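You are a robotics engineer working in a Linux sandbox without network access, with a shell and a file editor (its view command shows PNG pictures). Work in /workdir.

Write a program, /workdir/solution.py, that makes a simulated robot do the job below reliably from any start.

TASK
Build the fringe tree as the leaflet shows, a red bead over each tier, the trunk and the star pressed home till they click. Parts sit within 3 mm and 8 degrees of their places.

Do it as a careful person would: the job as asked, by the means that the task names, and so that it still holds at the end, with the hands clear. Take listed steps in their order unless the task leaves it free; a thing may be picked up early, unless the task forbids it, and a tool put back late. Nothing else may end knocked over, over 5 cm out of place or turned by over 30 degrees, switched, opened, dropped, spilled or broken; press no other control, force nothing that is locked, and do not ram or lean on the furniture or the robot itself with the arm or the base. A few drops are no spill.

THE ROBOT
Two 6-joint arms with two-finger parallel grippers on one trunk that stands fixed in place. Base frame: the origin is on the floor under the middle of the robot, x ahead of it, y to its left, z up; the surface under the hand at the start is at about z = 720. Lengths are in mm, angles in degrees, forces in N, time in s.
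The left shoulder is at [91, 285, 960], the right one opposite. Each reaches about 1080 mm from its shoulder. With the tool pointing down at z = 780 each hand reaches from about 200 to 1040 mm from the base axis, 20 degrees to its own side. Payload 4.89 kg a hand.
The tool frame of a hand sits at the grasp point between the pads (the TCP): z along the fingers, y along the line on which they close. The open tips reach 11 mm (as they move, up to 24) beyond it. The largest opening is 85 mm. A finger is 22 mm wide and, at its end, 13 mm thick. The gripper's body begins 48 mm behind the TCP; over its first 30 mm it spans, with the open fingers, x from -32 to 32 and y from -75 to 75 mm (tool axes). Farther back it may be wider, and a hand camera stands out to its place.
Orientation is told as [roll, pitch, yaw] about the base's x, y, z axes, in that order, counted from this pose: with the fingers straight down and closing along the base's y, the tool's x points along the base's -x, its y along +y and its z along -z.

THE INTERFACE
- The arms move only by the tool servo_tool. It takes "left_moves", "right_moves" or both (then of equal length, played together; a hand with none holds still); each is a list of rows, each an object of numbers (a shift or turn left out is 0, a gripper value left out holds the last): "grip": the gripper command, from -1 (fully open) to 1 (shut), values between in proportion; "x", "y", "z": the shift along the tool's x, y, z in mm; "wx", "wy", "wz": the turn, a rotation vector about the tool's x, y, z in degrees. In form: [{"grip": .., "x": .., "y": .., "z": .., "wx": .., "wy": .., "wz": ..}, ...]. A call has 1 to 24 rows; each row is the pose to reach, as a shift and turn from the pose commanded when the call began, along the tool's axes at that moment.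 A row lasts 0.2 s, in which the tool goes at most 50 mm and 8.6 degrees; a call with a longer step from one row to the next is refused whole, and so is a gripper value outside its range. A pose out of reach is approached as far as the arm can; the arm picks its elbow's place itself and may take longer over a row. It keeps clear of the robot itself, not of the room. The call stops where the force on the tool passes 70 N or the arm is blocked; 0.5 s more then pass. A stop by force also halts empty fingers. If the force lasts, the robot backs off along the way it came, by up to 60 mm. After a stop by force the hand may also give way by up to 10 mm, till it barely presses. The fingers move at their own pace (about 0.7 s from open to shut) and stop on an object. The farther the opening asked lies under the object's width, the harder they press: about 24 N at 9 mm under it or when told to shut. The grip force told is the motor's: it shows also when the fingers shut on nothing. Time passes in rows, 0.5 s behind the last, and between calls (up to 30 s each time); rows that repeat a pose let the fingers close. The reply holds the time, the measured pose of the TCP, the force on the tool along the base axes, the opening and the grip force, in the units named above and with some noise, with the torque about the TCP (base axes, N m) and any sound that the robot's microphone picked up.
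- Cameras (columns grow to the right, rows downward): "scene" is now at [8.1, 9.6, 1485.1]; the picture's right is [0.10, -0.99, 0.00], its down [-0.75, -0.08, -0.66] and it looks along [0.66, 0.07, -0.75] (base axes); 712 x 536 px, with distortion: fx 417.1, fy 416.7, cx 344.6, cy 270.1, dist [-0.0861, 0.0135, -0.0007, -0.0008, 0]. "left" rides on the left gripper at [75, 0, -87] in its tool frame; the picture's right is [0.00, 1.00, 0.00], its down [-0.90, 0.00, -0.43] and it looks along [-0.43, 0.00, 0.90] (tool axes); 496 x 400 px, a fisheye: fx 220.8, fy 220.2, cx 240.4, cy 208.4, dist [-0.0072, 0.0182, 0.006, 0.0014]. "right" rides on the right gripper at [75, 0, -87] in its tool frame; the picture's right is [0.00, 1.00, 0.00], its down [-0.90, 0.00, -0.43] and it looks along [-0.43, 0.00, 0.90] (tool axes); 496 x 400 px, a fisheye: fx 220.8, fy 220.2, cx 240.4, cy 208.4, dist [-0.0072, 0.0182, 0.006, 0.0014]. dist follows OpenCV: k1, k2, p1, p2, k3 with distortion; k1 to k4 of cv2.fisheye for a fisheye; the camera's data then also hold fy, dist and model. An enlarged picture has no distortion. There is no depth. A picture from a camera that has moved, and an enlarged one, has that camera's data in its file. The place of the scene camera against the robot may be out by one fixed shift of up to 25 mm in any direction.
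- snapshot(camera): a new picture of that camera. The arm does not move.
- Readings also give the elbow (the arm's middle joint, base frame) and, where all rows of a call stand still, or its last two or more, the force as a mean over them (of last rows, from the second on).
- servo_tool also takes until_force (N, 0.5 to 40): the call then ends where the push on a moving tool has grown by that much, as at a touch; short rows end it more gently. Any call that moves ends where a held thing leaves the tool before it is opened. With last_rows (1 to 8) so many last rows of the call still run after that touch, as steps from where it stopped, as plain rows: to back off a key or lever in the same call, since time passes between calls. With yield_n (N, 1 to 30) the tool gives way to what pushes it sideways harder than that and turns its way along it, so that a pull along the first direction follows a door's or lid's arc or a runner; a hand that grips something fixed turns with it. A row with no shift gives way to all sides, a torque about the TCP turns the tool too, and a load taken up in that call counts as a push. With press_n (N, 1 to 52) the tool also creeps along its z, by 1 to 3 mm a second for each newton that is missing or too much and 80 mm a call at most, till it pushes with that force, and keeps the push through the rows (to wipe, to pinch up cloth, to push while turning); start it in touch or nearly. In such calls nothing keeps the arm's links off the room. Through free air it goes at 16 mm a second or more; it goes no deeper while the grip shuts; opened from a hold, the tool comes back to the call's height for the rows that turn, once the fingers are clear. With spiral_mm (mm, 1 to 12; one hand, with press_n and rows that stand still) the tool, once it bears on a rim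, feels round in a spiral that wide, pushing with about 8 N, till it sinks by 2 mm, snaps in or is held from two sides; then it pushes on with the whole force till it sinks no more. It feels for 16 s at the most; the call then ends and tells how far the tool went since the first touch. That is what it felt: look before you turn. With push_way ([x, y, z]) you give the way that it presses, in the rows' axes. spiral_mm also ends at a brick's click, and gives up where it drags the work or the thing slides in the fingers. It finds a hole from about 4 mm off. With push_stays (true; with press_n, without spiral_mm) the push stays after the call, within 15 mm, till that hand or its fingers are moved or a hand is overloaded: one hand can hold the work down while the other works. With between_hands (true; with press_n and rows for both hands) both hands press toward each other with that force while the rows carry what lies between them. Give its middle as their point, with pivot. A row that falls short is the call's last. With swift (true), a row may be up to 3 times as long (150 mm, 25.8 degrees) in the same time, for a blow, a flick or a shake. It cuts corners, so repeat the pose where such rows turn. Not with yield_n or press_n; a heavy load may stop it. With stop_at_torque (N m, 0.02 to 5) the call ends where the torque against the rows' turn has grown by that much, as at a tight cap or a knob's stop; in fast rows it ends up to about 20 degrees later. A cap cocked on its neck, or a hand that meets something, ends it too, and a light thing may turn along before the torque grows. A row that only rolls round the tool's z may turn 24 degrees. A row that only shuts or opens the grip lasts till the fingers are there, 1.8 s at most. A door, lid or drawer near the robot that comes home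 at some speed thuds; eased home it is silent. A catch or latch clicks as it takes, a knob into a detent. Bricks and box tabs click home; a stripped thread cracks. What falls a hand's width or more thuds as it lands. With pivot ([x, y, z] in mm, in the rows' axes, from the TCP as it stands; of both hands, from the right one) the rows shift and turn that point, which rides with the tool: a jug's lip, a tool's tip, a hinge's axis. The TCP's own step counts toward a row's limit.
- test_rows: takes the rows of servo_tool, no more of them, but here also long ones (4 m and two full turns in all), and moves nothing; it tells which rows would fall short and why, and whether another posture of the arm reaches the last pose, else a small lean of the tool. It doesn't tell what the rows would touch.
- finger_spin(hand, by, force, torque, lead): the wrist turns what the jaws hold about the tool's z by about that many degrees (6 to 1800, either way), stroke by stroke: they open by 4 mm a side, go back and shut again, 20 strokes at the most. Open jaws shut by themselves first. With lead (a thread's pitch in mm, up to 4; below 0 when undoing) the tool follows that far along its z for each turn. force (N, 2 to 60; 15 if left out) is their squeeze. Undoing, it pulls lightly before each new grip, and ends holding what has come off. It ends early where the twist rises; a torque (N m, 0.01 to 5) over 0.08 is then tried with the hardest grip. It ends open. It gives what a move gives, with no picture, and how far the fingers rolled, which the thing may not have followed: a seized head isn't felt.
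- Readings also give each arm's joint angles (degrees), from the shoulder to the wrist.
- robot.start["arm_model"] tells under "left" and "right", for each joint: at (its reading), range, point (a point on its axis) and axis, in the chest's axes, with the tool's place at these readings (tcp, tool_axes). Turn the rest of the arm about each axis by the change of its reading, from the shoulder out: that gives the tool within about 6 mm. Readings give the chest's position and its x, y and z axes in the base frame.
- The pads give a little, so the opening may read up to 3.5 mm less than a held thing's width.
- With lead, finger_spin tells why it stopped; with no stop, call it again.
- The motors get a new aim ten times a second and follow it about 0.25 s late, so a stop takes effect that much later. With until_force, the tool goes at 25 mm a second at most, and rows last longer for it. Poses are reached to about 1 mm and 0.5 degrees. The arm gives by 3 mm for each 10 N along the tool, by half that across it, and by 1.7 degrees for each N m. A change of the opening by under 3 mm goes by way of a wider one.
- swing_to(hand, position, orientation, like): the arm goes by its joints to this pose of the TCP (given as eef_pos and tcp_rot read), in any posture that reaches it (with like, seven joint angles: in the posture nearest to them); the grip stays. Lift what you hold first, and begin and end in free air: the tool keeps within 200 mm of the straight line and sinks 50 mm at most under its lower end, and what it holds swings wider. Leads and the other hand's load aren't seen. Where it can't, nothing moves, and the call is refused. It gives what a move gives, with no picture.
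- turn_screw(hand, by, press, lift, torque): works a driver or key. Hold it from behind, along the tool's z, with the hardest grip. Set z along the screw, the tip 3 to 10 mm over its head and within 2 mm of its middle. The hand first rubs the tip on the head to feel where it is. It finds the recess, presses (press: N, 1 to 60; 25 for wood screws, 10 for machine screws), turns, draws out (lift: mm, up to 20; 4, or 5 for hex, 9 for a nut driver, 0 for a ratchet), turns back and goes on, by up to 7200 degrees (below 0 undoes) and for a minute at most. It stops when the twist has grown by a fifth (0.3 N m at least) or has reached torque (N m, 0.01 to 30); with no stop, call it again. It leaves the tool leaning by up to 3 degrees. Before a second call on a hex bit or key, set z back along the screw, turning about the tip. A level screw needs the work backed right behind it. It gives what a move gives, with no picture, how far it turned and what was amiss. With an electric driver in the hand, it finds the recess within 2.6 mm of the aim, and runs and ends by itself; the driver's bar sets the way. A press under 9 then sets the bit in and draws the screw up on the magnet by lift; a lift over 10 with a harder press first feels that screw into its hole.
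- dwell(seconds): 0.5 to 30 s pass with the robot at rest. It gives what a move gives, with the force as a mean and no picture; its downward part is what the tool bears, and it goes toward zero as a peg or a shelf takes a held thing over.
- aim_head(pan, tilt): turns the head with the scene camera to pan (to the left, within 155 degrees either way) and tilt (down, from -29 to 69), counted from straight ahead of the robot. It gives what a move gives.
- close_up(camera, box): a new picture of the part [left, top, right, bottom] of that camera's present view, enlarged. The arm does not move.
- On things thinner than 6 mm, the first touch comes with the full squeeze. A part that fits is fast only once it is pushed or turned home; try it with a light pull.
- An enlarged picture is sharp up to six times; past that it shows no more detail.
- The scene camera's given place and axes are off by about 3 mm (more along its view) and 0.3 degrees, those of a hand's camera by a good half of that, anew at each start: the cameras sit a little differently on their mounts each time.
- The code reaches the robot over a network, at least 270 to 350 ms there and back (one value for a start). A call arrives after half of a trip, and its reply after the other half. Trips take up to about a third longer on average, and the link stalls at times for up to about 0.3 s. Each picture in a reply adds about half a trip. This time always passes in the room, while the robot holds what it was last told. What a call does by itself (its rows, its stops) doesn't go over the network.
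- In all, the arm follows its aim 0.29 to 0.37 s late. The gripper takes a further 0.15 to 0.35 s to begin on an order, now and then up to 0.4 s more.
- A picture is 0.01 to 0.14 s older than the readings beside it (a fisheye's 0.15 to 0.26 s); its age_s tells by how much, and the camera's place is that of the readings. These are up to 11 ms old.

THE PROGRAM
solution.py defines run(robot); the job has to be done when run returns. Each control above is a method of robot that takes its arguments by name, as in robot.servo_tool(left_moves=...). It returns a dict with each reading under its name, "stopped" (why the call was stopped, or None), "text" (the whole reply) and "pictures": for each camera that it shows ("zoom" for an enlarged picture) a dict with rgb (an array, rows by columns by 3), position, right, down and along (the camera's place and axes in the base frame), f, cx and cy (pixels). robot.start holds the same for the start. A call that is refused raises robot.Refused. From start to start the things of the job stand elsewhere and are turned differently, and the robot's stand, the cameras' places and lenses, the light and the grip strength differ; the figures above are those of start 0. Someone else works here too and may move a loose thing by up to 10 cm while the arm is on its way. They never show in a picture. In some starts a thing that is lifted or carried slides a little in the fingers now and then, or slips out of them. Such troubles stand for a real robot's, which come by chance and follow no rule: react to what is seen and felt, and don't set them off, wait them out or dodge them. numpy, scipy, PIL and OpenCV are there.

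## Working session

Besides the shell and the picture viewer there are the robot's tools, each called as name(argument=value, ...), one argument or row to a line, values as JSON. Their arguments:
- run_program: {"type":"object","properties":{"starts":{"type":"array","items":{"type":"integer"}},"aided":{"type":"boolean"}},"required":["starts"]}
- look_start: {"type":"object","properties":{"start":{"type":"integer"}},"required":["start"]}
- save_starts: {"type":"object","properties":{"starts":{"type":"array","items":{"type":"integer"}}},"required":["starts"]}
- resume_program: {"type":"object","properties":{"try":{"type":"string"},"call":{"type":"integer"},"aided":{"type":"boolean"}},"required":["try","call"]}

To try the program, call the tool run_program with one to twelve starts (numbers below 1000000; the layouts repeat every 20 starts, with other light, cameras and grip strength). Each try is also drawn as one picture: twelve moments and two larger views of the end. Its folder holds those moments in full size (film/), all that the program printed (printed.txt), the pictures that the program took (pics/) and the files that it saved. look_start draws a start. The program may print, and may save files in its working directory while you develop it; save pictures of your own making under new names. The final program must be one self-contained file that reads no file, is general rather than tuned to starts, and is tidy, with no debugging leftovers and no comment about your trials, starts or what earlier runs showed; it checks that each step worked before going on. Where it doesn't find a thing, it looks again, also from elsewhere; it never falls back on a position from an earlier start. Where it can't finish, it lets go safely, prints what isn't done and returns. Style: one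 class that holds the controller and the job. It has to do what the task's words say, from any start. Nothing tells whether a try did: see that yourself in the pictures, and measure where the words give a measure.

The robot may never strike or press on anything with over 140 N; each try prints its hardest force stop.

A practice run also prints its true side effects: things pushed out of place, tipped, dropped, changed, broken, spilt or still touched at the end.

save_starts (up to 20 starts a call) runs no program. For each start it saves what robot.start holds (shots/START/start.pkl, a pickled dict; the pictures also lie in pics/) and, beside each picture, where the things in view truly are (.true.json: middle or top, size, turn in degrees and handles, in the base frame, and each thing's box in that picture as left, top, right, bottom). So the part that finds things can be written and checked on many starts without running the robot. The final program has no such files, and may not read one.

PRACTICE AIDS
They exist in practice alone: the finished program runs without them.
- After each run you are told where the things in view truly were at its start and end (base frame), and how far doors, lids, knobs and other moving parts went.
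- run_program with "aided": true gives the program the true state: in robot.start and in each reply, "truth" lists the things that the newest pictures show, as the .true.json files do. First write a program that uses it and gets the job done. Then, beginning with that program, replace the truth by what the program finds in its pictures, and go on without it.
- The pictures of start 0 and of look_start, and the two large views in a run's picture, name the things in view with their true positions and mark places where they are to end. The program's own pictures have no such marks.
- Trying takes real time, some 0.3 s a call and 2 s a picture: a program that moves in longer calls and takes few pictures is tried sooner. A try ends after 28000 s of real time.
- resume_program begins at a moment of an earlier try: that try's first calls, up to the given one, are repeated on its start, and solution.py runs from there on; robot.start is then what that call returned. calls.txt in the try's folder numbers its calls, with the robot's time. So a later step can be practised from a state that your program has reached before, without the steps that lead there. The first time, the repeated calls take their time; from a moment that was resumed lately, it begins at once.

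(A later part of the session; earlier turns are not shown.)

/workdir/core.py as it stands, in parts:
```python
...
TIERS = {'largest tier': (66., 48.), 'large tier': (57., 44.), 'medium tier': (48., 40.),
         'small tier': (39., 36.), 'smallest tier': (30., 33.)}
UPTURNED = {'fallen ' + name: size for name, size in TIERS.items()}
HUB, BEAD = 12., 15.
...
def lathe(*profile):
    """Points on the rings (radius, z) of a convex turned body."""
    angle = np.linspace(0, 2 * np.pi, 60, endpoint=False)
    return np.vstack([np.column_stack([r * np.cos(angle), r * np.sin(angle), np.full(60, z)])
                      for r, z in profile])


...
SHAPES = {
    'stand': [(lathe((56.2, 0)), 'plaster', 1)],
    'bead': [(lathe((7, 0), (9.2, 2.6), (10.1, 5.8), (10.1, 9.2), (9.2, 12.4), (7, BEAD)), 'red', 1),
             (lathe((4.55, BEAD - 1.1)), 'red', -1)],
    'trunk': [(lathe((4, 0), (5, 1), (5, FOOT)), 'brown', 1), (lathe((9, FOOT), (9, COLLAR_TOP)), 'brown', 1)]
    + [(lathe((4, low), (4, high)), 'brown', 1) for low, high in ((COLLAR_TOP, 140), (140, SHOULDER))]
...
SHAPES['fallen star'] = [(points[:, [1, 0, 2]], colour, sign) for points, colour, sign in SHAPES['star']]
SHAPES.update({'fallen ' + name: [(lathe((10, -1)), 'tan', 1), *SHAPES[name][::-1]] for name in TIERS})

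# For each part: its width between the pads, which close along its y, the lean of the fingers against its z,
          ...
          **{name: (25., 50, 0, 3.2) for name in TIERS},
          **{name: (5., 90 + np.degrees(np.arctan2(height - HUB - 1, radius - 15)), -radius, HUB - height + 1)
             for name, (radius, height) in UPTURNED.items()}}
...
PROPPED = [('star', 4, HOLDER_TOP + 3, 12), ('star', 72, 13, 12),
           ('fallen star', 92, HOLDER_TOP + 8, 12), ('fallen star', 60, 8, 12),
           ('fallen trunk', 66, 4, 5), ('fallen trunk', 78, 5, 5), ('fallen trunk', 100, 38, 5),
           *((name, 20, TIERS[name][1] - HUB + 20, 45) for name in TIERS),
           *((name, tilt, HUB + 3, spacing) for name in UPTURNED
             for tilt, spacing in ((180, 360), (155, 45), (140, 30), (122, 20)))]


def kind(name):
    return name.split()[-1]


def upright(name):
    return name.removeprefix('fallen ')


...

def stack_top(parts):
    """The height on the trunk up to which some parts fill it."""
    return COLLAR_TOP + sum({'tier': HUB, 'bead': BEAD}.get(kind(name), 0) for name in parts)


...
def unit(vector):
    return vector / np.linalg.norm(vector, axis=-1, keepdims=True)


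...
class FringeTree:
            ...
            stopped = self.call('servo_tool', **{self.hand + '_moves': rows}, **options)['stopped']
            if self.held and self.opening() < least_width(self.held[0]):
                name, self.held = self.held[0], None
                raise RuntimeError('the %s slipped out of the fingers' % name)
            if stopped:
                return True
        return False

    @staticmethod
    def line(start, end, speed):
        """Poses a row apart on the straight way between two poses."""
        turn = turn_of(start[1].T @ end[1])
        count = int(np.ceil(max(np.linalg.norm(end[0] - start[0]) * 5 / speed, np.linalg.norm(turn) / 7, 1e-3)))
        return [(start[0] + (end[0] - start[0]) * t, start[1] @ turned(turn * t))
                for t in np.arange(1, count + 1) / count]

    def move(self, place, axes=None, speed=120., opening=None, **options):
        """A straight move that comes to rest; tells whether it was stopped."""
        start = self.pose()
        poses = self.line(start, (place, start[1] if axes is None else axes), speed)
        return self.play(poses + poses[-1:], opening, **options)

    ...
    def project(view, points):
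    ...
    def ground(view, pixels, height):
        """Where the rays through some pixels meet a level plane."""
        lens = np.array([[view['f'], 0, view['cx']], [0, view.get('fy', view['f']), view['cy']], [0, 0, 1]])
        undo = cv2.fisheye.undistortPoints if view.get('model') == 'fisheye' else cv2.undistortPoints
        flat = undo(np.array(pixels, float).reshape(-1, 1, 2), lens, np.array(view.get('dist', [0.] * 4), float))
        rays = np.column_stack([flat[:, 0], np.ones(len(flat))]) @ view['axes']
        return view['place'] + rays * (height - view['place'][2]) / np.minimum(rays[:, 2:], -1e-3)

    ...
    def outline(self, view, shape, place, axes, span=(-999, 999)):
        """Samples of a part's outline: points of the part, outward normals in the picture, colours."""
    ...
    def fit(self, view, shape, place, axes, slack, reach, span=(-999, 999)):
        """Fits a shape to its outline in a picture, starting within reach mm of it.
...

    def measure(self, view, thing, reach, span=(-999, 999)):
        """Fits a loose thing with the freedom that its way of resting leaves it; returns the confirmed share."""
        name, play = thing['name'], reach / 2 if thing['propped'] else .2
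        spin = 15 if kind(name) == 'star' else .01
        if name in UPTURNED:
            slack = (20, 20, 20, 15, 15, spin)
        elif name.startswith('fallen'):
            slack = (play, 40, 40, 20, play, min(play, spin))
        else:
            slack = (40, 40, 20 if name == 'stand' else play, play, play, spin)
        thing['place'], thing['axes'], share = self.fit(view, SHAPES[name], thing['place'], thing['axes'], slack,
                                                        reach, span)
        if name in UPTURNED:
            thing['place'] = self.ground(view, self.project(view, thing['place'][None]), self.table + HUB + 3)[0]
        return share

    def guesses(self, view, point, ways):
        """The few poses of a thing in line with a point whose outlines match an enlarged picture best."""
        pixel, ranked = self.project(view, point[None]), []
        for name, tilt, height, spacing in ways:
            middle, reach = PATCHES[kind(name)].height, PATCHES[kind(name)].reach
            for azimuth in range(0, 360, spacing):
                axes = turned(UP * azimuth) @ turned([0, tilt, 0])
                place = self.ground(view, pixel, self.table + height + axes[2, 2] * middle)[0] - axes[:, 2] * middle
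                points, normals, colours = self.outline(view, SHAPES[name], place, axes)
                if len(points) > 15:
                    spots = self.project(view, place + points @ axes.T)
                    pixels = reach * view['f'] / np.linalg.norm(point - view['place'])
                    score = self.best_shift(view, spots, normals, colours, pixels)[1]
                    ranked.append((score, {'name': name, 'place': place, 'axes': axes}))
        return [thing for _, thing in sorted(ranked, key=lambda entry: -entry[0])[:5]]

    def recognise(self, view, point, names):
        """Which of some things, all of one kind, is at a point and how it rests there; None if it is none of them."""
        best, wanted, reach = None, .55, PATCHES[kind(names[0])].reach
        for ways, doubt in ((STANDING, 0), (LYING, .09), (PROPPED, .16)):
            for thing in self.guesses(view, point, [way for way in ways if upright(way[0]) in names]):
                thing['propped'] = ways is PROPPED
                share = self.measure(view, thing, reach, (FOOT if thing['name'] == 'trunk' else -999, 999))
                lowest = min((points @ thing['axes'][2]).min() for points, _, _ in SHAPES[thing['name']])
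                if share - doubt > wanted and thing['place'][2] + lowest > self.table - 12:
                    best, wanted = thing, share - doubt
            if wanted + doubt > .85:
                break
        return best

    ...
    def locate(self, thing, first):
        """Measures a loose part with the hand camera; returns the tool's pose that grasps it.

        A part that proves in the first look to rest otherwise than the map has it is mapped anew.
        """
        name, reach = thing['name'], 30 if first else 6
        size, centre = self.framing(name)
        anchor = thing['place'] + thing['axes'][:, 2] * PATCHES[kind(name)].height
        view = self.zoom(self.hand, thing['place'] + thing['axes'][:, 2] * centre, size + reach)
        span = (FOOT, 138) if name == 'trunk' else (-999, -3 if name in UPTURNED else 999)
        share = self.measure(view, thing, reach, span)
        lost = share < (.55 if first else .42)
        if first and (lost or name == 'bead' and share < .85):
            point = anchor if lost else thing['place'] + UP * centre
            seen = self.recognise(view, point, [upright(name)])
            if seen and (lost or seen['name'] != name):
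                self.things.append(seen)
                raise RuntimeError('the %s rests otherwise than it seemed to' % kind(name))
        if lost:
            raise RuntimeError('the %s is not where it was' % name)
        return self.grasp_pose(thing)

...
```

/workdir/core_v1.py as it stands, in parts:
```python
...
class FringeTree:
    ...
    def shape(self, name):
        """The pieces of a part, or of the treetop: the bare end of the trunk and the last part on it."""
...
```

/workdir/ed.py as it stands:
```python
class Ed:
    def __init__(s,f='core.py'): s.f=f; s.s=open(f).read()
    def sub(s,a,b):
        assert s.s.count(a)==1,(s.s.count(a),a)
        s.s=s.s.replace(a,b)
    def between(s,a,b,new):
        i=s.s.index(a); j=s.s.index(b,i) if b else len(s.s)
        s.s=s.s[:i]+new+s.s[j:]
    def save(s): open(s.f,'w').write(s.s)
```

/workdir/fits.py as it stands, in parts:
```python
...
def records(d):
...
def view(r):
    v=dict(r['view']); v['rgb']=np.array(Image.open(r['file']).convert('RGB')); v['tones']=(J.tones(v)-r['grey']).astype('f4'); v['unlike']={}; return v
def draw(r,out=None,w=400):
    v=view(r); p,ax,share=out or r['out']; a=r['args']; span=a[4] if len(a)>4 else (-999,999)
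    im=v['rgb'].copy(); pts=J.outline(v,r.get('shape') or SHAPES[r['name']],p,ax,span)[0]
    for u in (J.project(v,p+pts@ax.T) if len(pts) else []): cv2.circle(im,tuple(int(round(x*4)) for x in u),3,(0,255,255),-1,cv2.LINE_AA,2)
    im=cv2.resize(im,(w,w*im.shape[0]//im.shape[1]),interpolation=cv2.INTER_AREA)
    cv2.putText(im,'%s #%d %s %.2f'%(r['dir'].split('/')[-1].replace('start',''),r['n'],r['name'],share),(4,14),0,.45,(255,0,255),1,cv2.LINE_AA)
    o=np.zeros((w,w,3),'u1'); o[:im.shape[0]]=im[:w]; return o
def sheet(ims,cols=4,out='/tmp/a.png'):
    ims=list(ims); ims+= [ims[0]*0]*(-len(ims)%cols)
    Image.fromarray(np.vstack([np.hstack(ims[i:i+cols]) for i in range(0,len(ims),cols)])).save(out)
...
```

View /workdir/m1.png

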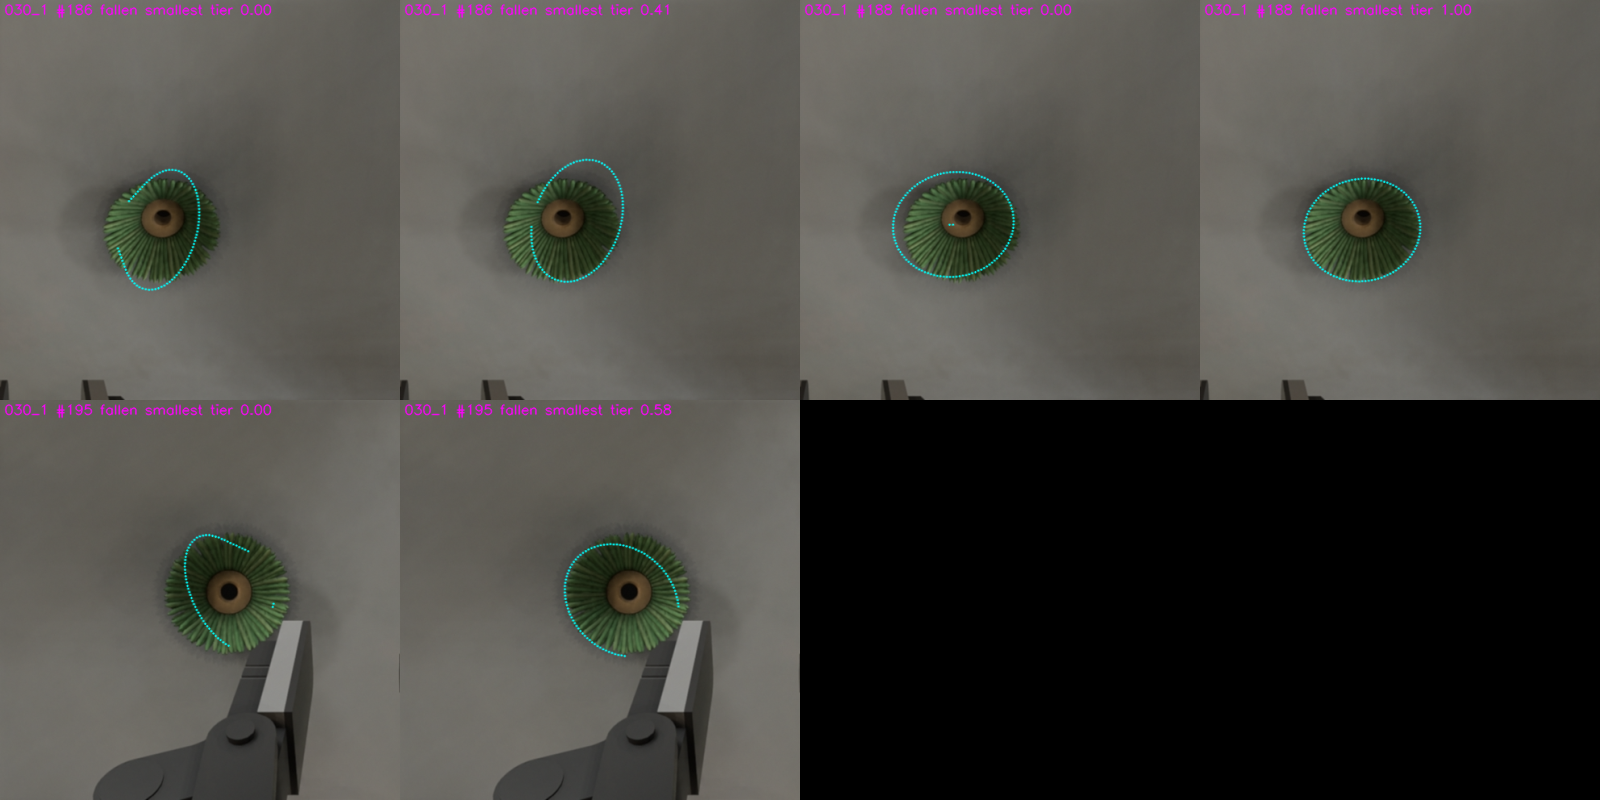

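```bash
cd /workdir && cp core.py core_v9.py && cat > e5.py <<'EOF'
from ed import Ed
e=Ed()
e.sub("""SHAPES.update({'fallen ' + name: [(lathe((10, -1)), 'tan', 1), *SHAPES[name][::-1]] for name in TIERS})
""","""SHAPES.update({'fallen ' + name: SHAPES[name][::-1] for name in TIERS})
UNDERSIDE = (lathe((12, -1)), 'brown', 1)
""")
e.sub("(5., 90 + np.degrees","(7., 90 + np.degrees")
e.sub("""           *((name, tilt, HUB + 3, spacing) for name in UPTURNED
             for tilt, spacing in ((180, 360), (155, 45), (140, 30), (122, 20)))]
""","""           *((name, tilt, height, spacing) for name, (radius, _) in UPTURNED.items() for tilt, height, spacing
             in ((180, HUB, 360), (155, 16, 45), (140, 16, 30), (122, 16, 20), (78, radius + 5, 20)))]
""")
e.sub('''def stack_top(parts):''','''def underside(name, axes):
    """The height of a part's lowest point against its origin."""
    return min((points @ axes[2]).min() for points, _, _ in SHAPES[name])


def stack_top(parts):''')
e.sub('''    def measure(self, view, thing, reach''','''    @staticmethod
    def shape_seen(view, name, place, axes):
        """A part's shape, with the bottom of the hub where a camera looks into an upturned tier."""
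        return [HUB_BOTTOM] * bool(name in UPTURNED and unit(place - view['place']) @ axes[:, 2] > .7) + SHAPES[name]

    def measure(self, view, thing, reach''')
e.sub("UNDERSIDE = ","HUB_BOTTOM = ")
e.sub("""        thing['place'], thing['axes'], share = self.fit(view, SHAPES[name], thing['place'], thing['axes'], slack,
                                                        reach, span)
        if name in UPTURNED:
            thing['place'] = self.ground(view, self.project(view, thing['place'][None]), self.table + HUB + 3)[0]
        return share
""","""        shape = self.shape_seen(view, name, thing['place'], thing['axes'])
        place, axes, share = self.fit(view, shape, thing['place'], thing['axes'], slack, reach, span)
        if name in UPTURNED:
            place = self.ground(view, self.project(view, place[None]), self.table - underside(name, axes))[0]
        thing.update(place=place, axes=axes)
        return share
""")
e.sub("points, normals, colours = self.outline(view, SHAPES[name], place, axes)","points, normals, colours = self.outline(view, self.shape_seen(view, name, place, axes), place, axes)")
e.sub("""                lowest = min((points @ thing['axes'][2]).min() for points, _, _ in SHAPES[thing['name']])
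                if share - doubt > wanted and thing['place'][2] + lowest > self.table - 12:
""","""                lowest = thing['place'][2] + underside(thing['name'], thing['axes'])
                if share - doubt > wanted and lowest > self.table - 12:
""")
e.sub("(-999, -3 if name in UPTURNED else 999)","(-999, 0 if name in UPTURNED else 999)")
e.save()
EOF
python e5.py && cat > t_u4.py <<'EOF'
import fits,glob,sys,time
import core
from core import *
from multiprocessing import Pool
J=fits.J
def cen(t): return t['place']+t['axes'][:,2]*(HUB-UPTURNED[t['name']][1]/2) if t['name'] in UPTURNED else t['place']
def job(r):
    J.table=r['table']; v=fits.view(r); name=r['name']; T=np.array(r['truth']['centre'])
    if r['caller']=='locate':
        t=dict(name=name,place=r['args'][0],axes=r['args'][1],propped=True); s=J.measure(v,t,r['args'][3],(-999,0))
    else:
        h,w=v['rgb'].shape[:2]; p=J.ground(v,[(w/2,h/2)],J.table+25)[0]
        if np.linalg.norm(p-T)>100: p=None
        t=J.recognise(v,J.ground(v,[(w/2,h/2)],J.table+25)[0],[upright(name)]); s=0
        if p is None: return '%s #%d leaflet %s'%(r['dir'][-2:],r['n'],t and t['name']) if t else None
        if not t: return '%s #%d rec None true tilt %s'%(r['dir'][-2:],r['n'],r['truth']['tilt'])
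    return '%s #%d %s %s %s err %s tilt %.0f/%s %.2f (%.2f)'%(r['dir'][-2:],r['n'],r['caller'][:3],r['view']['camera'][0],t['name'][7:],(cen(t)-T).round(1),np.degrees(np.arccos(t['axes'][2,2])),r['truth']['tilt'],s,r['out'][2])
if __name__=='__main__':
    todo=[];seen=set()
    for d in sorted(glob.glob(sys.argv[1])):
        for r in fits.records(d):
            if r['name'] in UPTURNED and (r['file'],r['caller']) not in seen and r['caller'] in ('locate','recognise') and r['n']<240:
                seen.add((r['file'],r['caller'])); todo.append(r)
    for o in Pool(6).map(job,todo):
        if o: print(o)
EOF
nproc; time OMP_NUM_THREADS=1 python t_u4.py 'runs/030*'
```

```text
2
t1 #77 rec None true tilt 142
t1 #82 loc r largest tier err [ 1.8 -2.9  1.4] tilt 142/142 0.97 (0.99)
t1 #83 loc r largest tier err [ 1.4 -2.3  1.4] tilt 142/142 0.94 (0.94)
t1 #103 rec None true tilt 180
t1 #108 loc l large tier err [ 1.6 -1.5  0.8] tilt 180/180 0.87 (0.92)
t1 #109 loc l large tier err [ 1.9 -4.   0.7] tilt 180/180 0.87 (0.88)
t1 #129 rec s medium tier err [-3.  -2.2  0.8] tilt 136/136 0.00 (0.43)
t1 #134 loc r medium tier err [0.4 0.  0.7] tilt 135/136 0.96 (0.98)
t1 #135 loc r medium tier err [0.2 0.4 0.8] tilt 136/136 0.95 (0.95)
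t1 #155 rec s small tier err [-2.9 -0.4  0.9] tilt 130/131 0.00 (0.41)
t1 #160 loc l small tier err [-0.1 -1.3  1. ] tilt 131/131 0.95 (1.00)
t1 #161 loc l small tier err [-0.7 -0.4  1.1] tilt 132/131 0.92 (1.00)
t1 #181 rec s smallest tier err [-2.9 -0.4  1.3] tilt 179/180 0.00 (1.00)
t1 #186 loc l smallest tier err [16.9 -1.8  4.4] tilt 117/180 0.45 (0.41)
t1 #188 rec None true tilt 180
t1 #195 loc l smallest tier err [ 2.6 15.3  4.1] tilt 132/180 0.57 (0.58)
t1 #196 loc l smallest tier err [-0.1  2.3  4.2] tilt 158/180 0.44 (0.60)
t1 #200 rec s smallest tier err [-2.3 -1.1  1.1] tilt 120/123 0.00 (0.72)
t1 #205 loc l smallest tier err [-0.1 -1.4  1.7] tilt 127/123 1.00 (0.99)
t1 #206 loc l smallest tier err [-0.3 -1.4  1.4] tilt 123/123 0.98 (0.96)
t2 #92 rec None true tilt 142
t2 #97 loc r largest tier err [0.6 1.6 1.9] tilt 142/142 0.99 (0.99)
t2 #98 loc r largest tier err [0.2 1.8 1.8] tilt 142/142 0.95 (0.98)
t2 #131 rec s medium tier err [-2.2 -0.7  1.3] tilt 137/136 0.00 (0.94)
t2 #136 loc r medium tier err [1.4 1.2 1.2] tilt 136/136 0.99 (0.99)
t2 #137 loc r medium tier err [0.5 1.1 1.2] tilt 136/136 0.92 (0.94)
t2 #157 rec s small tier err [ 0.2 -1.6  1.3] tilt 130/131 0.00 (1.00)
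t2 #162 loc r small tier err [-0.2  1.6  1.4] tilt 131/131 0.95 (1.00)
t2 #163 loc r small tier err [-0.7  1.9  1.4] tilt 131/131 0.93 (0.98)
t2 #183 rec s smallest tier err [-14.3   0.5  16.3] tilt 85/180 0.00 (1.00)
t2 #188 loc r smallest tier err [ 1.  -1.   1.7] tilt 179/180 0.94 (0.99)
t2 #189 loc r smallest tier err [ 1.8 -1.1  1.7] tilt 180/180 0.96 (0.96)
t2 #193 rec s smallest tier err [-14.5   1.3  16.4] tilt 85/180 0.00 (1.00)
t2 #198 loc r smallest tier err [-1.   1.6  1.7] tilt 180/180 0.91 (1.00)
t2 #199 loc r smallest tier err [-1.9  2.7  1.7] tilt 179/180 0.97 (0.97)
t2 #203 rec s smallest tier err [-14.3   1.1  16.4] tilt 85/180 0.00 (1.00)
t2 #208 loc r smallest tier err [-0.9  0.7  1.7] tilt 180/180 0.87 (0.99)
t2 #209 loc r smallest tier err [-2.6  0.6  1.7] tilt 180/180 0.98 (0.99)
t2 #213 rec s smallest tier err [-14.1   1.5  16.1] tilt 86/180 0.00 (1.00)
t2 #218 loc r smallest tier err [-0.3  1.9  1.6] tilt 180/180 0.88 (0.99)
t2 #219 loc r smallest tier err [-0.8  3.   1.7] tilt 180/180 0.98 (0.97)
t2 #223 rec s smallest tier err [-13.5   0.9  16.1] tilt 86/180 0.00 (1.00)
t2 #228 loc r smallest tier err [-0.2 -0.6  1.7] tilt 180/180 0.92 (0.98)
t2 #229 loc r smallest tier err [-0.4 -0.2  2.1] tilt 178/180 0.77 (0.99)
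t2 #233 rec s smallest tier err [-14.4   1.2  16.1] tilt 86/180 0.00 (1.00)
t2 #238 loc r smallest tier err [-1.9  0.6  1.6] tilt 180/180 0.85 (0.99)
t2 #239 loc r smallest tier err [-2.4  0.5  1.7] tilt 179/180 0.95 (0.97)
t3 #89 rec s large tier err [-2.9  0.5  0.1] tilt 139/139 0.00 (0.04)
t3 #101 rec None true tilt 139
t3 #106 loc l large tier err [ 0.5 -1.8  0.2] tilt 139/139 0.96 (0.98)
t3 #107 loc l large tier err [ 0.9 -2.1  0.1] tilt 139/139 0.93 (0.95)
t3 #127 rec s medium tier err [-1.6  2.1  0.1] tilt 78/77 0.00 (0.62)
t3 #139 rec l medium tier err [-0.5  0.5  0.2] tilt 78/77 0.00 (0.54)
t3 #157 rec None true tilt 77
t3 #169 rec r medium tier err [-0.7  0.3  0.3] tilt 77/77 0.00 (0.34)
t3 #187 rec None true tilt 77
t3 #201 rec s medium tier err [-1.7  2.1  0.1] tilt 78/77 0.00 (0.61)
t3 #213 rec l medium tier err [-0.4  0.3  0.1] tilt 78/77 0.00 (0.06)
t3 #231 rec None true tilt 77
t4 #87 rec None true tilt 142
t4 #92 loc r largest tier err [ 0.  -1.   1.5] tilt 142/142 0.99 (0.99)
t4 #93 loc r largest tier err [-1.  -0.9  1.5] tilt 142/142 0.95 (0.98)
t4 #113 rec s large tier err [-4.4  1.4  0.6] tilt 139/139 0.00 (0.29)
t4 #118 loc l large tier err [-0.  -1.7  0.6] tilt 139/139 0.97 (0.96)
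t4 #119 loc l large tier err [-0.4 -2.7  0.6] tilt 139/139 0.97 (0.97)
t4 #145 rec s medium tier err [-1.8  2.   0.8] tilt 136/136 0.00 (0.15)
t4 #150 loc l medium tier err [-1.6 -1.6  0.8] tilt 136/136 0.97 (0.97)
t4 #151 loc l medium tier err [-3.6 -2.9  0.8] tilt 136/136 0.93 (0.93)
t4 #171 rec s small tier err [-3.  -0.2  1.1] tilt 131/131 0.00 (0.15)
t4 #176 loc l small tier err [ 1.  -1.8  1. ] tilt 130/131 0.97 (1.00)
t4 #177 loc l small tier err [ 0.7 -1.6  1. ] tilt 131/131 0.90 (0.94)
real	2m46.985s
user	4m56.235s
sys	0m28.437s
```

```bash
cd /workdir && cat > t_u3.py <<'EOF'
import fits,glob
from core import *
J=fits.J
ims=[]
for s,n in ((2,183),(1,77),(1,103),(1,188),(2,92),(3,101),(3,157),(4,87)):
    R={r['n']:r for r in fits.records('runs/030_start%d'%s)}; r=R[n]; J.table=r['table']; v=fits.view(r); h,w=v['rgb'].shape[:2]
    point=J.ground(v,[(w/2,h/2)],J.table+25)[0]; out=[]
    for t in J.guesses(v,point,[w for w in PROPPED if upright(w[0])==upright(r['name'])]):
        t['propped']=True; t0=np.degrees(np.arccos(t['axes'][2,2])); shape=J.shape_seen(v,t['name'],t['place'],t['axes'])
        sl=(20,20,20,15,15,.01); p,ax,sh=J.fit(v,shape,t['place'],t['axes'],sl,35); out.append((sh,t0,p,ax,shape))
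    print(s,n,r['truth']['tilt'],['%.0f>%.0f %.2f %d'%(o[1],np.degrees(np.arccos(o[3][2,2])),o[0],len(o[4])) for o in out])
    o=min(out,key=lambda o:abs(np.degrees(np.arccos(o[3][2,2]))-r['truth']['tilt'])-10*o[0])
    ims.append(fits.draw(dict(r,shape=o[4]),(o[2],o[3],o[0])))
fits.sheet(ims,4,'m1.png')
EOF
python t_u3.py
```

```text
2 183 180 ['180>177 0.97 2', '78>85 1.00 2', '78>84 1.00 2', '155>177 0.94 2', '155>177 0.97 2']
1 77 142 ['122>120 0.35 2', '78>79 0.36 2', '122>126 0.49 2', '140>142 0.51 2', '122>123 0.40 2']
1 103 180 ['78>81 0.41 2', '155>156 0.43 2', '155>152 0.41 2', '140>143 0.38 2', '155>156 0.46 2']
1 188 180 ['122>125 0.05 3', '122>118 0.26 2', '122>128 0.28 2', '122>130 0.37 2', '78>81 0.24 2']
2 92 142 ['122>123 0.69 2', '140>140 0.48 2', '122>112 0.02 2', '78>80 0.02 2', '155>153 0.35 2']
3 101 139 ['122>126 0.17 2', '140>135 0.29 2', '155>158 0.06 2', '155>151 0.04 2', '140>130 0.08 2']
3 157 77 ['122>123 0.17 2', '122>123 0.25 2', '122>119 0.28 2', '155>165 0.37 2', '140>140 0.18 2']
4 87 142 ['78>77 0.42 2', '122>120 0.49 2', '140>140 0.41 2', '122>122 0.36 2', '122>120 0.45 2']
```

View /workdir/m1.png

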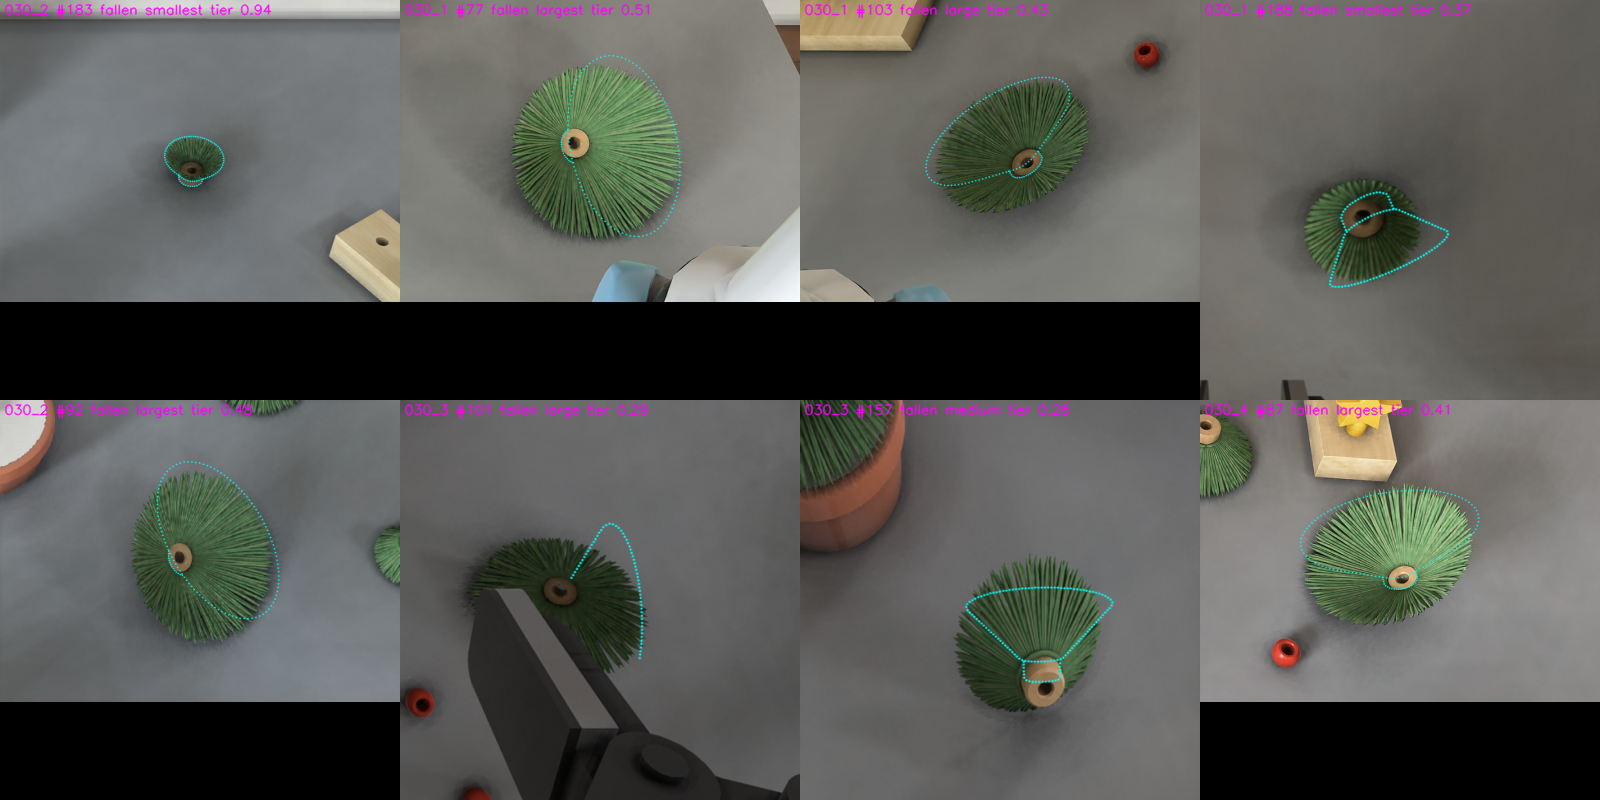

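```bash
cd /workdir && cat > e6.py <<'EOF'
from ed import Ed
e=Ed()
e.sub("HUB_BOTTOM = (lathe((12, -1)), 'brown', 1)","HUB_BOTTOM = (lathe((12, -1)), 'tan', 1)")
e.sub("""           *((name, tilt, height, spacing) for name, (radius, _) in UPTURNED.items() for tilt, height, spacing
             in ((180, HUB, 360), (155, 16, 45), (140, 16, 30), (122, 16, 20), (78, radius + 5, 20)))]
""","""           *((name, tilt, HUB + 3, spacing) for name in UPTURNED
             for tilt, spacing in ((180, 360), (155, 45), (140, 20), (126, 20)))]
""")
e.between("    @staticmethod\n    def shape_seen","    def measure(self, view, thing, reach","")
e.sub("""        shape = self.shape_seen(view, name, thing['place'], thing['axes'])
""","")
e.sub("""        name, play = thing['name'], reach / 2 if thing['propped'] else .2
        spin = 15 if kind(name) == 'star' else .01
        if name in UPTURNED:
            slack = (20, 20, 20, 15, 15, spin)
""","""        name, play = thing['name'], reach / 2 if thing['propped'] else .2
        shape, spin = SHAPES[name], 15 if kind(name) == 'star' else .01
        if name in UPTURNED:
            slack = (20, 20, 20, 15, 15, spin)
            if unit(thing['place'] - view['place']) @ thing['axes'][:, 2] > .6:
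                shape = [HUB_BOTTOM, shape[0]]
""")
e.sub("points, normals, colours = self.outline(view, self.shape_seen(view, name, place, axes), place, axes)",
"shape = SHAPES[name][:1] if name in UPTURNED else SHAPES[name]\n                points, normals, colours = self.outline(view, shape, place, axes)")
e.save()
EOF
python e6.py; sed -i "s/Pool(6)/Pool(2)/; s/r\['n'\]<240/r['n']<(215 if d[-1]!='3' else 110) and (len(sys.argv)<3 or r['caller']==sys.argv[2])/" t_u4.py; time OMP_NUM_THREADS=1 python t_u4.py 'runs/030*' recognise;  OMP_NUM_THREADS=1 python t_u4.py 'runs/029*121' recognise
```

```text
t1 #77 rec s largest tier err [-2.4 -4.6  1.4] tilt 141/142 0.00 (0.75)
t1 #103 rec None true tilt 180
t1 #129 rec s medium tier err [-2.9 -2.1  0.7] tilt 135/136 0.00 (0.43)
t1 #155 rec s small tier err [-3.  -0.4  0.9] tilt 130/131 0.00 (0.41)
t1 #181 rec s smallest tier err [-2.9 -0.3  2.2] tilt 174/180 0.00 (1.00)
t1 #188 rec None true tilt 180
t1 #200 rec s smallest tier err [-2.3 -1.1  1.1] tilt 121/123 0.00 (0.72)
t2 #92 rec s largest tier err [-2.3 -0.9  1.7] tilt 140/142 0.00 (0.69)
t2 #131 rec s medium tier err [-2.2 -0.7  1.3] tilt 137/136 0.00 (0.94)
t2 #157 rec s small tier err [ 0.1 -1.5  1.4] tilt 130/131 0.00 (1.00)
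t2 #183 rec s smallest tier err [-0.3 -2.5  1.8] tilt 179/180 0.00 (1.00)
t2 #193 rec s smallest tier err [ 0.2 -1.9  2. ] tilt 178/180 0.00 (1.00)
t2 #203 rec s smallest tier err [ 0.3 -2.1  2.1] tilt 177/180 0.00 (1.00)
t2 #213 rec s smallest tier err [ 0.2 -1.6  2.1] tilt 177/180 0.00 (1.00)
t3 #89 rec s large tier err [-2.7  0.3  0.3] tilt 140/139 0.00 (0.04)
t3 #101 rec l large tier err [ 1.7 -0.9  0.3] tilt 141/139 0.00 (0.86)
t4 #87 rec s largest tier err [-0.6 -2.   1.4] tilt 141/142 0.00 (0.82)
t4 #113 rec s large tier err [-4.5  1.4  0.6] tilt 139/139 0.00 (0.29)
t4 #145 rec s medium tier err [-1.8  2.1  0.8] tilt 136/136 0.00 (0.15)
t4 #171 rec s small tier err [-3.  -0.2  1. ] tilt 131/131 0.00 (0.15)
real	1m23.104s
user	2m10.807s
sys	0m18.109s
```

```bash
cd /workdir && cat > t_u3.py <<'EOF'
import fits,glob
from core import *
J=fits.J
ims=[]
for s,n in ((1,103),(1,188)):
    R={r['n']:r for r in fits.records('runs/030_start%d'%s)}; r=R[n]; J.table=r['table']; v=fits.view(r); h,w=v['rgb'].shape[:2]
    point=J.ground(v,[(w/2,h/2)],J.table+25)[0]; out=[]
    for t in J.guesses(v,point,[w for w in PROPPED if upright(w[0])==upright(r['name'])]):
        t['propped']=True; t0=np.degrees(np.arccos(t['axes'][2,2])); shape=SHAPES[t['name']]
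        if unit(t['place']-v['place'])@t['axes'][:,2]>.6: shape=[HUB_BOTTOM,shape[0]]
        sl=(20,20,20,15,15,.01); p,ax,sh=J.fit(v,shape,t['place'],t['axes'],sl,35); out.append((sh,t0,p,ax,shape))
    print(s,n,r['truth']['tilt'],['%.0f>%.0f %.2f %d'%(o[1],np.degrees(np.arccos(o[3][2,2])),o[0],len(o[4])) for o in out])
    for o in out[:4]: ims.append(fits.draw(dict(r,shape=o[4]),(o[2],o[3],o[0])))
fits.sheet(ims,4,'m1.png')
EOF
python t_u3.py
```

```text
1 103 180 ['126>127 0.12 2', '126>122 0.17 2', '155>172 0.53 2', '155>154 0.39 2', '126>129 0.18 2']
1 188 180 ['126>121 0.22 2', '126>129 0.32 2', '126>116 0.33 2', '126>127 0.20 2', '140>134 0.35 2']
```

View /workdir/m1.png

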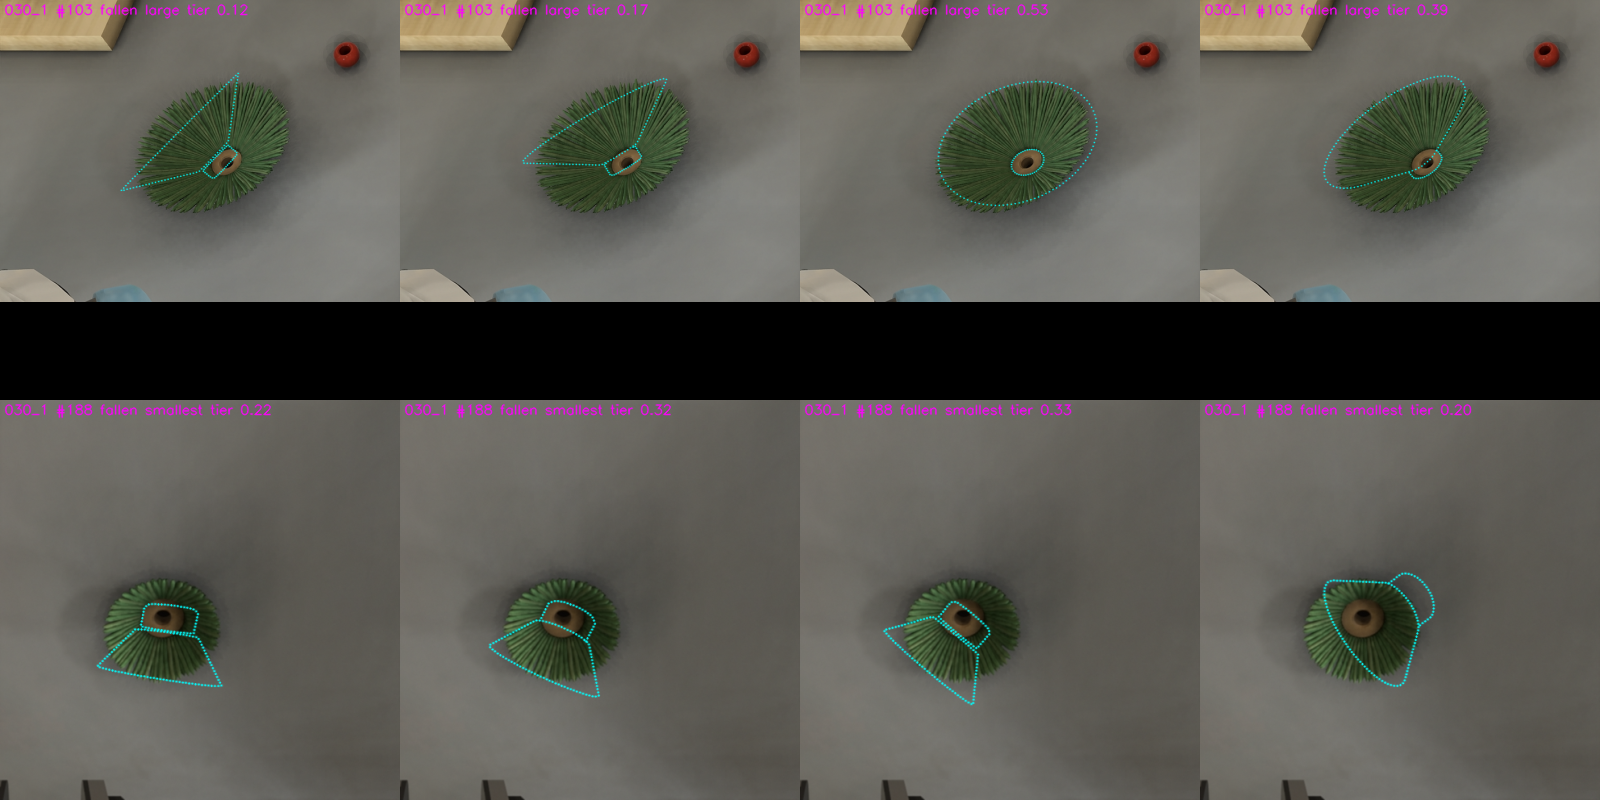

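```bash
cd /workdir && cat > e7.py <<'EOF'
from ed import Ed
e=Ed()
e.sub("""SHAPES.update({'fallen ' + name: SHAPES[name][::-1] for name in TIERS})
""","""SHAPES.update({'fallen ' + name: [(lathe((15, 0), (radius - 2.5, HUB - height + 2)), 'green', 1), SHAPES[name][0]]
               for name, (radius, height) in TIERS.items()})
""")
e.save()
EOF
python e7.py; time OMP_NUM_THREADS=1 python t_u4.py 'runs/030*'
```

```text
t1 #77 rec None true tilt 142
t1 #82 loc r largest tier err [ 1.8 -3.5  1.5] tilt 142/142 0.95 (0.99)
t1 #83 loc r largest tier err [ 1.6 -2.3  1.5] tilt 142/142 0.96 (0.94)
t1 #103 rec s large tier err [-1.9  2.8  0.9] tilt 179/180 0.00 (0.95)
t1 #108 loc l large tier err [ 1.6 -1.6  0.8] tilt 180/180 0.75 (0.92)
t1 #109 loc l large tier err [ 2.1 -4.3  0.8] tilt 179/180 0.88 (0.88)
t1 #129 rec s medium tier err [-2.9 -2.5  0.7] tilt 135/136 0.00 (0.43)
t1 #134 loc r medium tier err [0.5 0.1 0.8] tilt 136/136 0.98 (0.98)
t1 #135 loc r medium tier err [0.5 0.3 0.9] tilt 137/136 0.96 (0.95)
t1 #155 rec s small tier err [-2.7 -0.3  1. ] tilt 131/131 0.00 (0.41)
t1 #160 loc l small tier err [-0.2 -0.9  1.1] tilt 132/131 0.97 (1.00)
t1 #161 loc l small tier err [-0.9 -0.5  1.2] tilt 133/131 0.99 (1.00)
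t1 #181 rec s smallest tier err [-2.9 -0.4  1.5] tilt 178/180 0.00 (1.00)
t1 #186 loc l smallest tier err [-0.7 -2.4  4.4] tilt 139/180 0.35 (0.41)
t1 #188 rec None true tilt 180
t1 #195 loc l smallest tier err [ 1.1 14.2  4.3] tilt 136/180 0.56 (0.58)
t1 #196 loc l smallest tier err [ 0.3 -0.2  1.5] tilt 178/180 0.58 (0.60)
t1 #200 rec s smallest tier err [-2.3 -0.8  1.2] tilt 121/123 0.00 (0.72)
t1 #205 loc l smallest tier err [ 0.9 -0.5  1.7] tilt 127/123 0.97 (0.99)
t1 #206 loc l smallest tier err [ 0.9 -0.6  1.1] tilt 120/123 0.50 (0.96)
t2 #92 rec s largest tier err [-2.3 -0.9  1.7] tilt 140/142 0.00 (0.69)
t2 #97 loc r largest tier err [0.9 1.7 1.8] tilt 142/142 0.99 (0.99)
t2 #98 loc r largest tier err [0.  2.2 1.9] tilt 142/142 0.99 (0.98)
t2 #131 rec s medium tier err [-2.  -1.   1.3] tilt 137/136 0.00 (0.94)
t2 #136 loc r medium tier err [1.2 1.4 1.2] tilt 136/136 0.99 (0.99)
t2 #137 loc r medium tier err [0.8 1.3 1.3] tilt 137/136 0.96 (0.94)
t2 #157 rec s small tier err [ 0.2 -1.6  1.4] tilt 130/131 0.00 (1.00)
t2 #162 loc r small tier err [-0.5  1.   1.2] tilt 128/131 0.62 (1.00)
t2 #163 loc r small tier err [-0.6  1.9  1.5] tilt 132/131 0.98 (0.98)
t2 #183 rec s smallest tier err [ 0.9 -2.8  2.1] tilt 177/180 0.00 (1.00)
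t2 #188 loc r smallest tier err [ 1.  -1.   1.8] tilt 179/180 0.73 (0.99)
t2 #189 loc r smallest tier err [ 0.8 -0.6  2.3] tilt 176/180 0.65 (0.96)
t2 #193 rec s smallest tier err [ 0.8 -2.   2.1] tilt 178/180 0.00 (1.00)
t2 #198 loc r smallest tier err [-1.   1.6  1.8] tilt 179/180 0.71 (1.00)
t2 #199 loc r smallest tier err [-1.4  1.8  2.5] tilt 175/180 0.60 (0.97)
t2 #203 rec s smallest tier err [ 1.1 -2.3  2.2] tilt 177/180 0.00 (1.00)
t2 #208 loc r smallest tier err [-0.9  0.7  1.6] tilt 180/180 0.67 (0.99)
t2 #209 loc r smallest tier err [-1.1  0.7  2.5] tilt 175/180 0.62 (0.99)
t2 #213 rec s smallest tier err [ 1.  -1.9  2. ] tilt 178/180 0.00 (1.00)
t3 #89 rec s large tier err [-2.5  0.5  0.1] tilt 139/139 0.00 (0.04)
t3 #101 rec l large tier err [-1.4 -3.9 -0.2] tilt 136/139 0.00 (0.86)
t3 #106 loc l large tier err [ 0.4 -1.9  0.2] tilt 140/139 0.97 (0.98)
t3 #107 loc l large tier err [ 0.8 -2.2  0.2] tilt 140/139 0.96 (0.95)
t4 #87 rec s largest tier err [-0.6 -2.   1.4] tilt 142/142 0.00 (0.82)
t4 #92 loc r largest tier err [-0.3 -1.1  1.5] tilt 142/142 0.99 (0.99)
t4 #93 loc r largest tier err [-1.2 -1.1  1.5] tilt 143/142 0.97 (0.98)
t4 #113 rec s large tier err [-4.5  1.8  0.6] tilt 139/139 0.00 (0.29)
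t4 #118 loc l large tier err [-0.1 -1.9  0.6] tilt 139/139 0.96 (0.96)
t4 #119 loc l large tier err [-0.9 -2.9  0.7] tilt 139/139 0.96 (0.97)
t4 #145 rec s medium tier err [-1.7  1.7  0.9] tilt 137/136 0.00 (0.15)
t4 #150 loc l medium tier err [-1.4 -1.4  0.7] tilt 135/136 0.59 (0.97)
t4 #151 loc l medium tier err [-3.2 -2.4  0.8] tilt 136/136 0.92 (0.93)
t4 #171 rec s small tier err [-2.8  0.2  1.1] tilt 131/131 0.00 (0.15)
t4 #176 loc l small tier err [ 1.1 -1.7  1.1] tilt 131/131 0.99 (1.00)
t4 #177 loc l small tier err [ 0.3 -0.8  0.7] tilt 127/131 0.53 (0.94)
real	1m20.466s
user	2m12.270s
sys	0m15.177s
```

```bash
cd /workdir && cat > e8.py <<'EOF'
from ed import Ed
e=Ed()
e.sub("(radius - 2.5, HUB - height + 2)","(radius - 1.5, HUB - height + 2)")
e.sub("(-999, 0 if name in UPTURNED else 999)","(-999, -3 if name in UPTURNED else 999)")
e.sub("key=lambda entry: -entry[0])[:5]]","key=lambda entry: -entry[0])[:5 + len(ranked) // 15]]")
e.save()
EOF
python e8.py; sed -i 's/(-999,0))/(-999,-3))/' t_u4.py; time OMP_NUM_THREADS=1 python t_u4.py 'runs/030*' | cut -c1-100
```

```text
t1 #77 rec s largest tier err [-3.9 -2.9  2.6] tilt 138/142 0.00 (0.75)
t1 #82 loc r largest tier err [ 1.7 -2.7  1.4] tilt 142/142 0.99 (0.99)
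t1 #83 loc r largest tier err [ 1.1 -2.2  1.5] tilt 142/142 0.97 (0.94)
t1 #103 rec s large tier err [-1.9  2.8  1. ] tilt 179/180 0.00 (0.95)
t1 #108 loc l large tier err [ 1.3 -1.6  0.7] tilt 180/180 0.92 (0.92)
t1 #109 loc l large tier err [ 1.8 -3.6  0.8] tilt 179/180 0.88 (0.88)
t1 #129 rec s medium tier err [-2.9 -2.5  0.8] tilt 136/136 0.00 (0.43)
t1 #134 loc r medium tier err [ 0.3 -0.2  0.8] tilt 136/136 0.97 (0.98)
t1 #135 loc r medium tier err [ 0.2 -0.   0.9] tilt 137/136 0.96 (0.95)
t1 #155 rec s small tier err [-2.8 -0.2  1. ] tilt 131/131 0.00 (0.41)
t1 #160 loc l small tier err [-0.1 -0.4  1.2] tilt 133/131 1.00 (1.00)
t1 #161 loc l small tier err [-0.6 -0.2  1.2] tilt 133/131 1.00 (1.00)
t1 #181 rec s smallest tier err [-2.9 -0.4  1.5] tilt 178/180 0.00 (1.00)
t1 #186 loc l smallest tier err [-0.8  2.7  4.5] tilt 141/180 0.71 (0.41)
t1 #188 rec l smallest tier err [-0.1 -1.6  1.3] tilt 179/180 0.00 (1.00)
t1 #195 loc l smallest tier err [ 0.9 -0.1  4.6] tilt 146/180 0.60 (0.58)
t1 #196 loc l smallest tier err [-0.2  3.   4.5] tilt 152/180 0.45 (0.60)
t1 #200 rec s smallest tier err [-2.3 -0.8  1.3] tilt 122/123 0.00 (0.72)
t1 #205 loc l smallest tier err [ 0.7 -0.5  1.8] tilt 128/123 0.99 (0.99)
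t1 #206 loc l smallest tier err [-0.2 -0.9  1.6] tilt 125/123 0.97 (0.96)
t2 #92 rec s largest tier err [-2.3 -0.9  1.7] tilt 140/142 0.00 (0.69)
t2 #97 loc r largest tier err [0.2 1.6 1.9] tilt 142/142 0.98 (0.99)
t2 #98 loc r largest tier err [-0.2  1.7  1.9] tilt 142/142 0.98 (0.98)
t2 #131 rec s medium tier err [-2.  -1.   1.3] tilt 137/136 0.00 (0.94)
t2 #136 loc r medium tier err [1.2 1.  1.2] tilt 136/136 0.99 (0.99)
t2 #137 loc r medium tier err [0.8 0.5 1.3] tilt 137/136 0.92 (0.94)
t2 #157 rec s small tier err [ 0.1 -1.6  1.3] tilt 130/131 0.00 (1.00)
t2 #162 loc r small tier err [-0.3  1.4  1.4] tilt 131/131 0.99 (1.00)
t2 #163 loc r small tier err [-0.8  1.5  1.5] tilt 132/131 0.98 (0.98)
t2 #183 rec s smallest tier err [ 0.8 -2.8  2. ] tilt 178/180 0.00 (1.00)
t2 #188 loc r smallest tier err [ 1.5 -1.1  1.8] tilt 179/180 0.99 (0.99)
t2 #189 loc r smallest tier err [ 1.6 -1.   1.8] tilt 179/180 0.96 (0.96)
t2 #193 rec s smallest tier err [ 0.8 -2.   1.9] tilt 178/180 0.00 (1.00)
t2 #198 loc r smallest tier err [-1.   1.8  1.7] tilt 179/180 1.00 (1.00)
t2 #199 loc r smallest tier err [-1.8  2.7  1.9] tilt 178/180 0.96 (0.97)
t2 #203 rec s smallest tier err [ 1.  -2.3  2. ] tilt 178/180 0.00 (1.00)
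t2 #208 loc r smallest tier err [-1.5  0.3  1.8] tilt 179/180 0.99 (0.99)
t2 #209 loc r smallest tier err [-2.   0.6  2.1] tilt 178/180 0.95 (0.99)
t2 #213 rec s smallest tier err [ 1.  -1.8  1.9] tilt 179/180 0.00 (1.00)
t3 #89 rec s large tier err [-2.6  0.5  0.2] tilt 139/139 0.00 (0.04)
t3 #101 rec l large tier err [2.3 1.8 0.6] tilt 144/139 0.00 (0.86)
t3 #106 loc l large tier err [ 0.7 -1.6  0.2] tilt 140/139 0.98 (0.98)
t3 #107 loc l large tier err [ 1.  -1.8  0.2] tilt 140/139 0.97 (0.95)
t4 #87 rec s largest tier err [-0.5 -2.   1.4] tilt 141/142 0.00 (0.82)
t4 #92 loc r largest tier err [ 0.1 -0.7  1.5] tilt 142/142 0.97 (0.99)
t4 #93 loc r largest tier err [-1.1 -0.6  1.5] tilt 142/142 0.98 (0.98)
t4 #113 rec s large tier err [-4.5  1.7  0.7] tilt 140/139 0.00 (0.29)
t4 #118 loc l large tier err [-0.1 -1.5  0.6] tilt 139/139 0.97 (0.96)
t4 #119 loc l large tier err [-0.8 -2.4  0.6] tilt 139/139 0.98 (0.97)
t4 #145 rec s medium tier err [-1.6  1.7  0.9] tilt 136/136 0.00 (0.15)
t4 #150 loc l medium tier err [-1.5 -1.8  0.9] tilt 136/136 0.96 (0.97)
t4 #151 loc l medium tier err [-3.4 -3.   0.8] tilt 136/136 0.93 (0.93)
t4 #171 rec s small tier err [-2.9  0.1  1. ] tilt 131/131 0.00 (0.15)
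t4 #176 loc l small tier err [ 1.  -1.2  1.1] tilt 132/131 1.00 (1.00)
t4 #177 loc l small tier err [ 0.8 -1.2  1.1] tilt 132/131 0.93 (0.94)
real	1m25.211s
user	2m19.543s
sys	0m13.477s
```

```bash
cd /workdir && cp core.py core_v10.py && (cat core.py dev.py; echo "FLIP = ('large tier', 'smallest tier')") > solution.py && python -c "import solution" && rm -f log.txt
```

```text
(no output)
```

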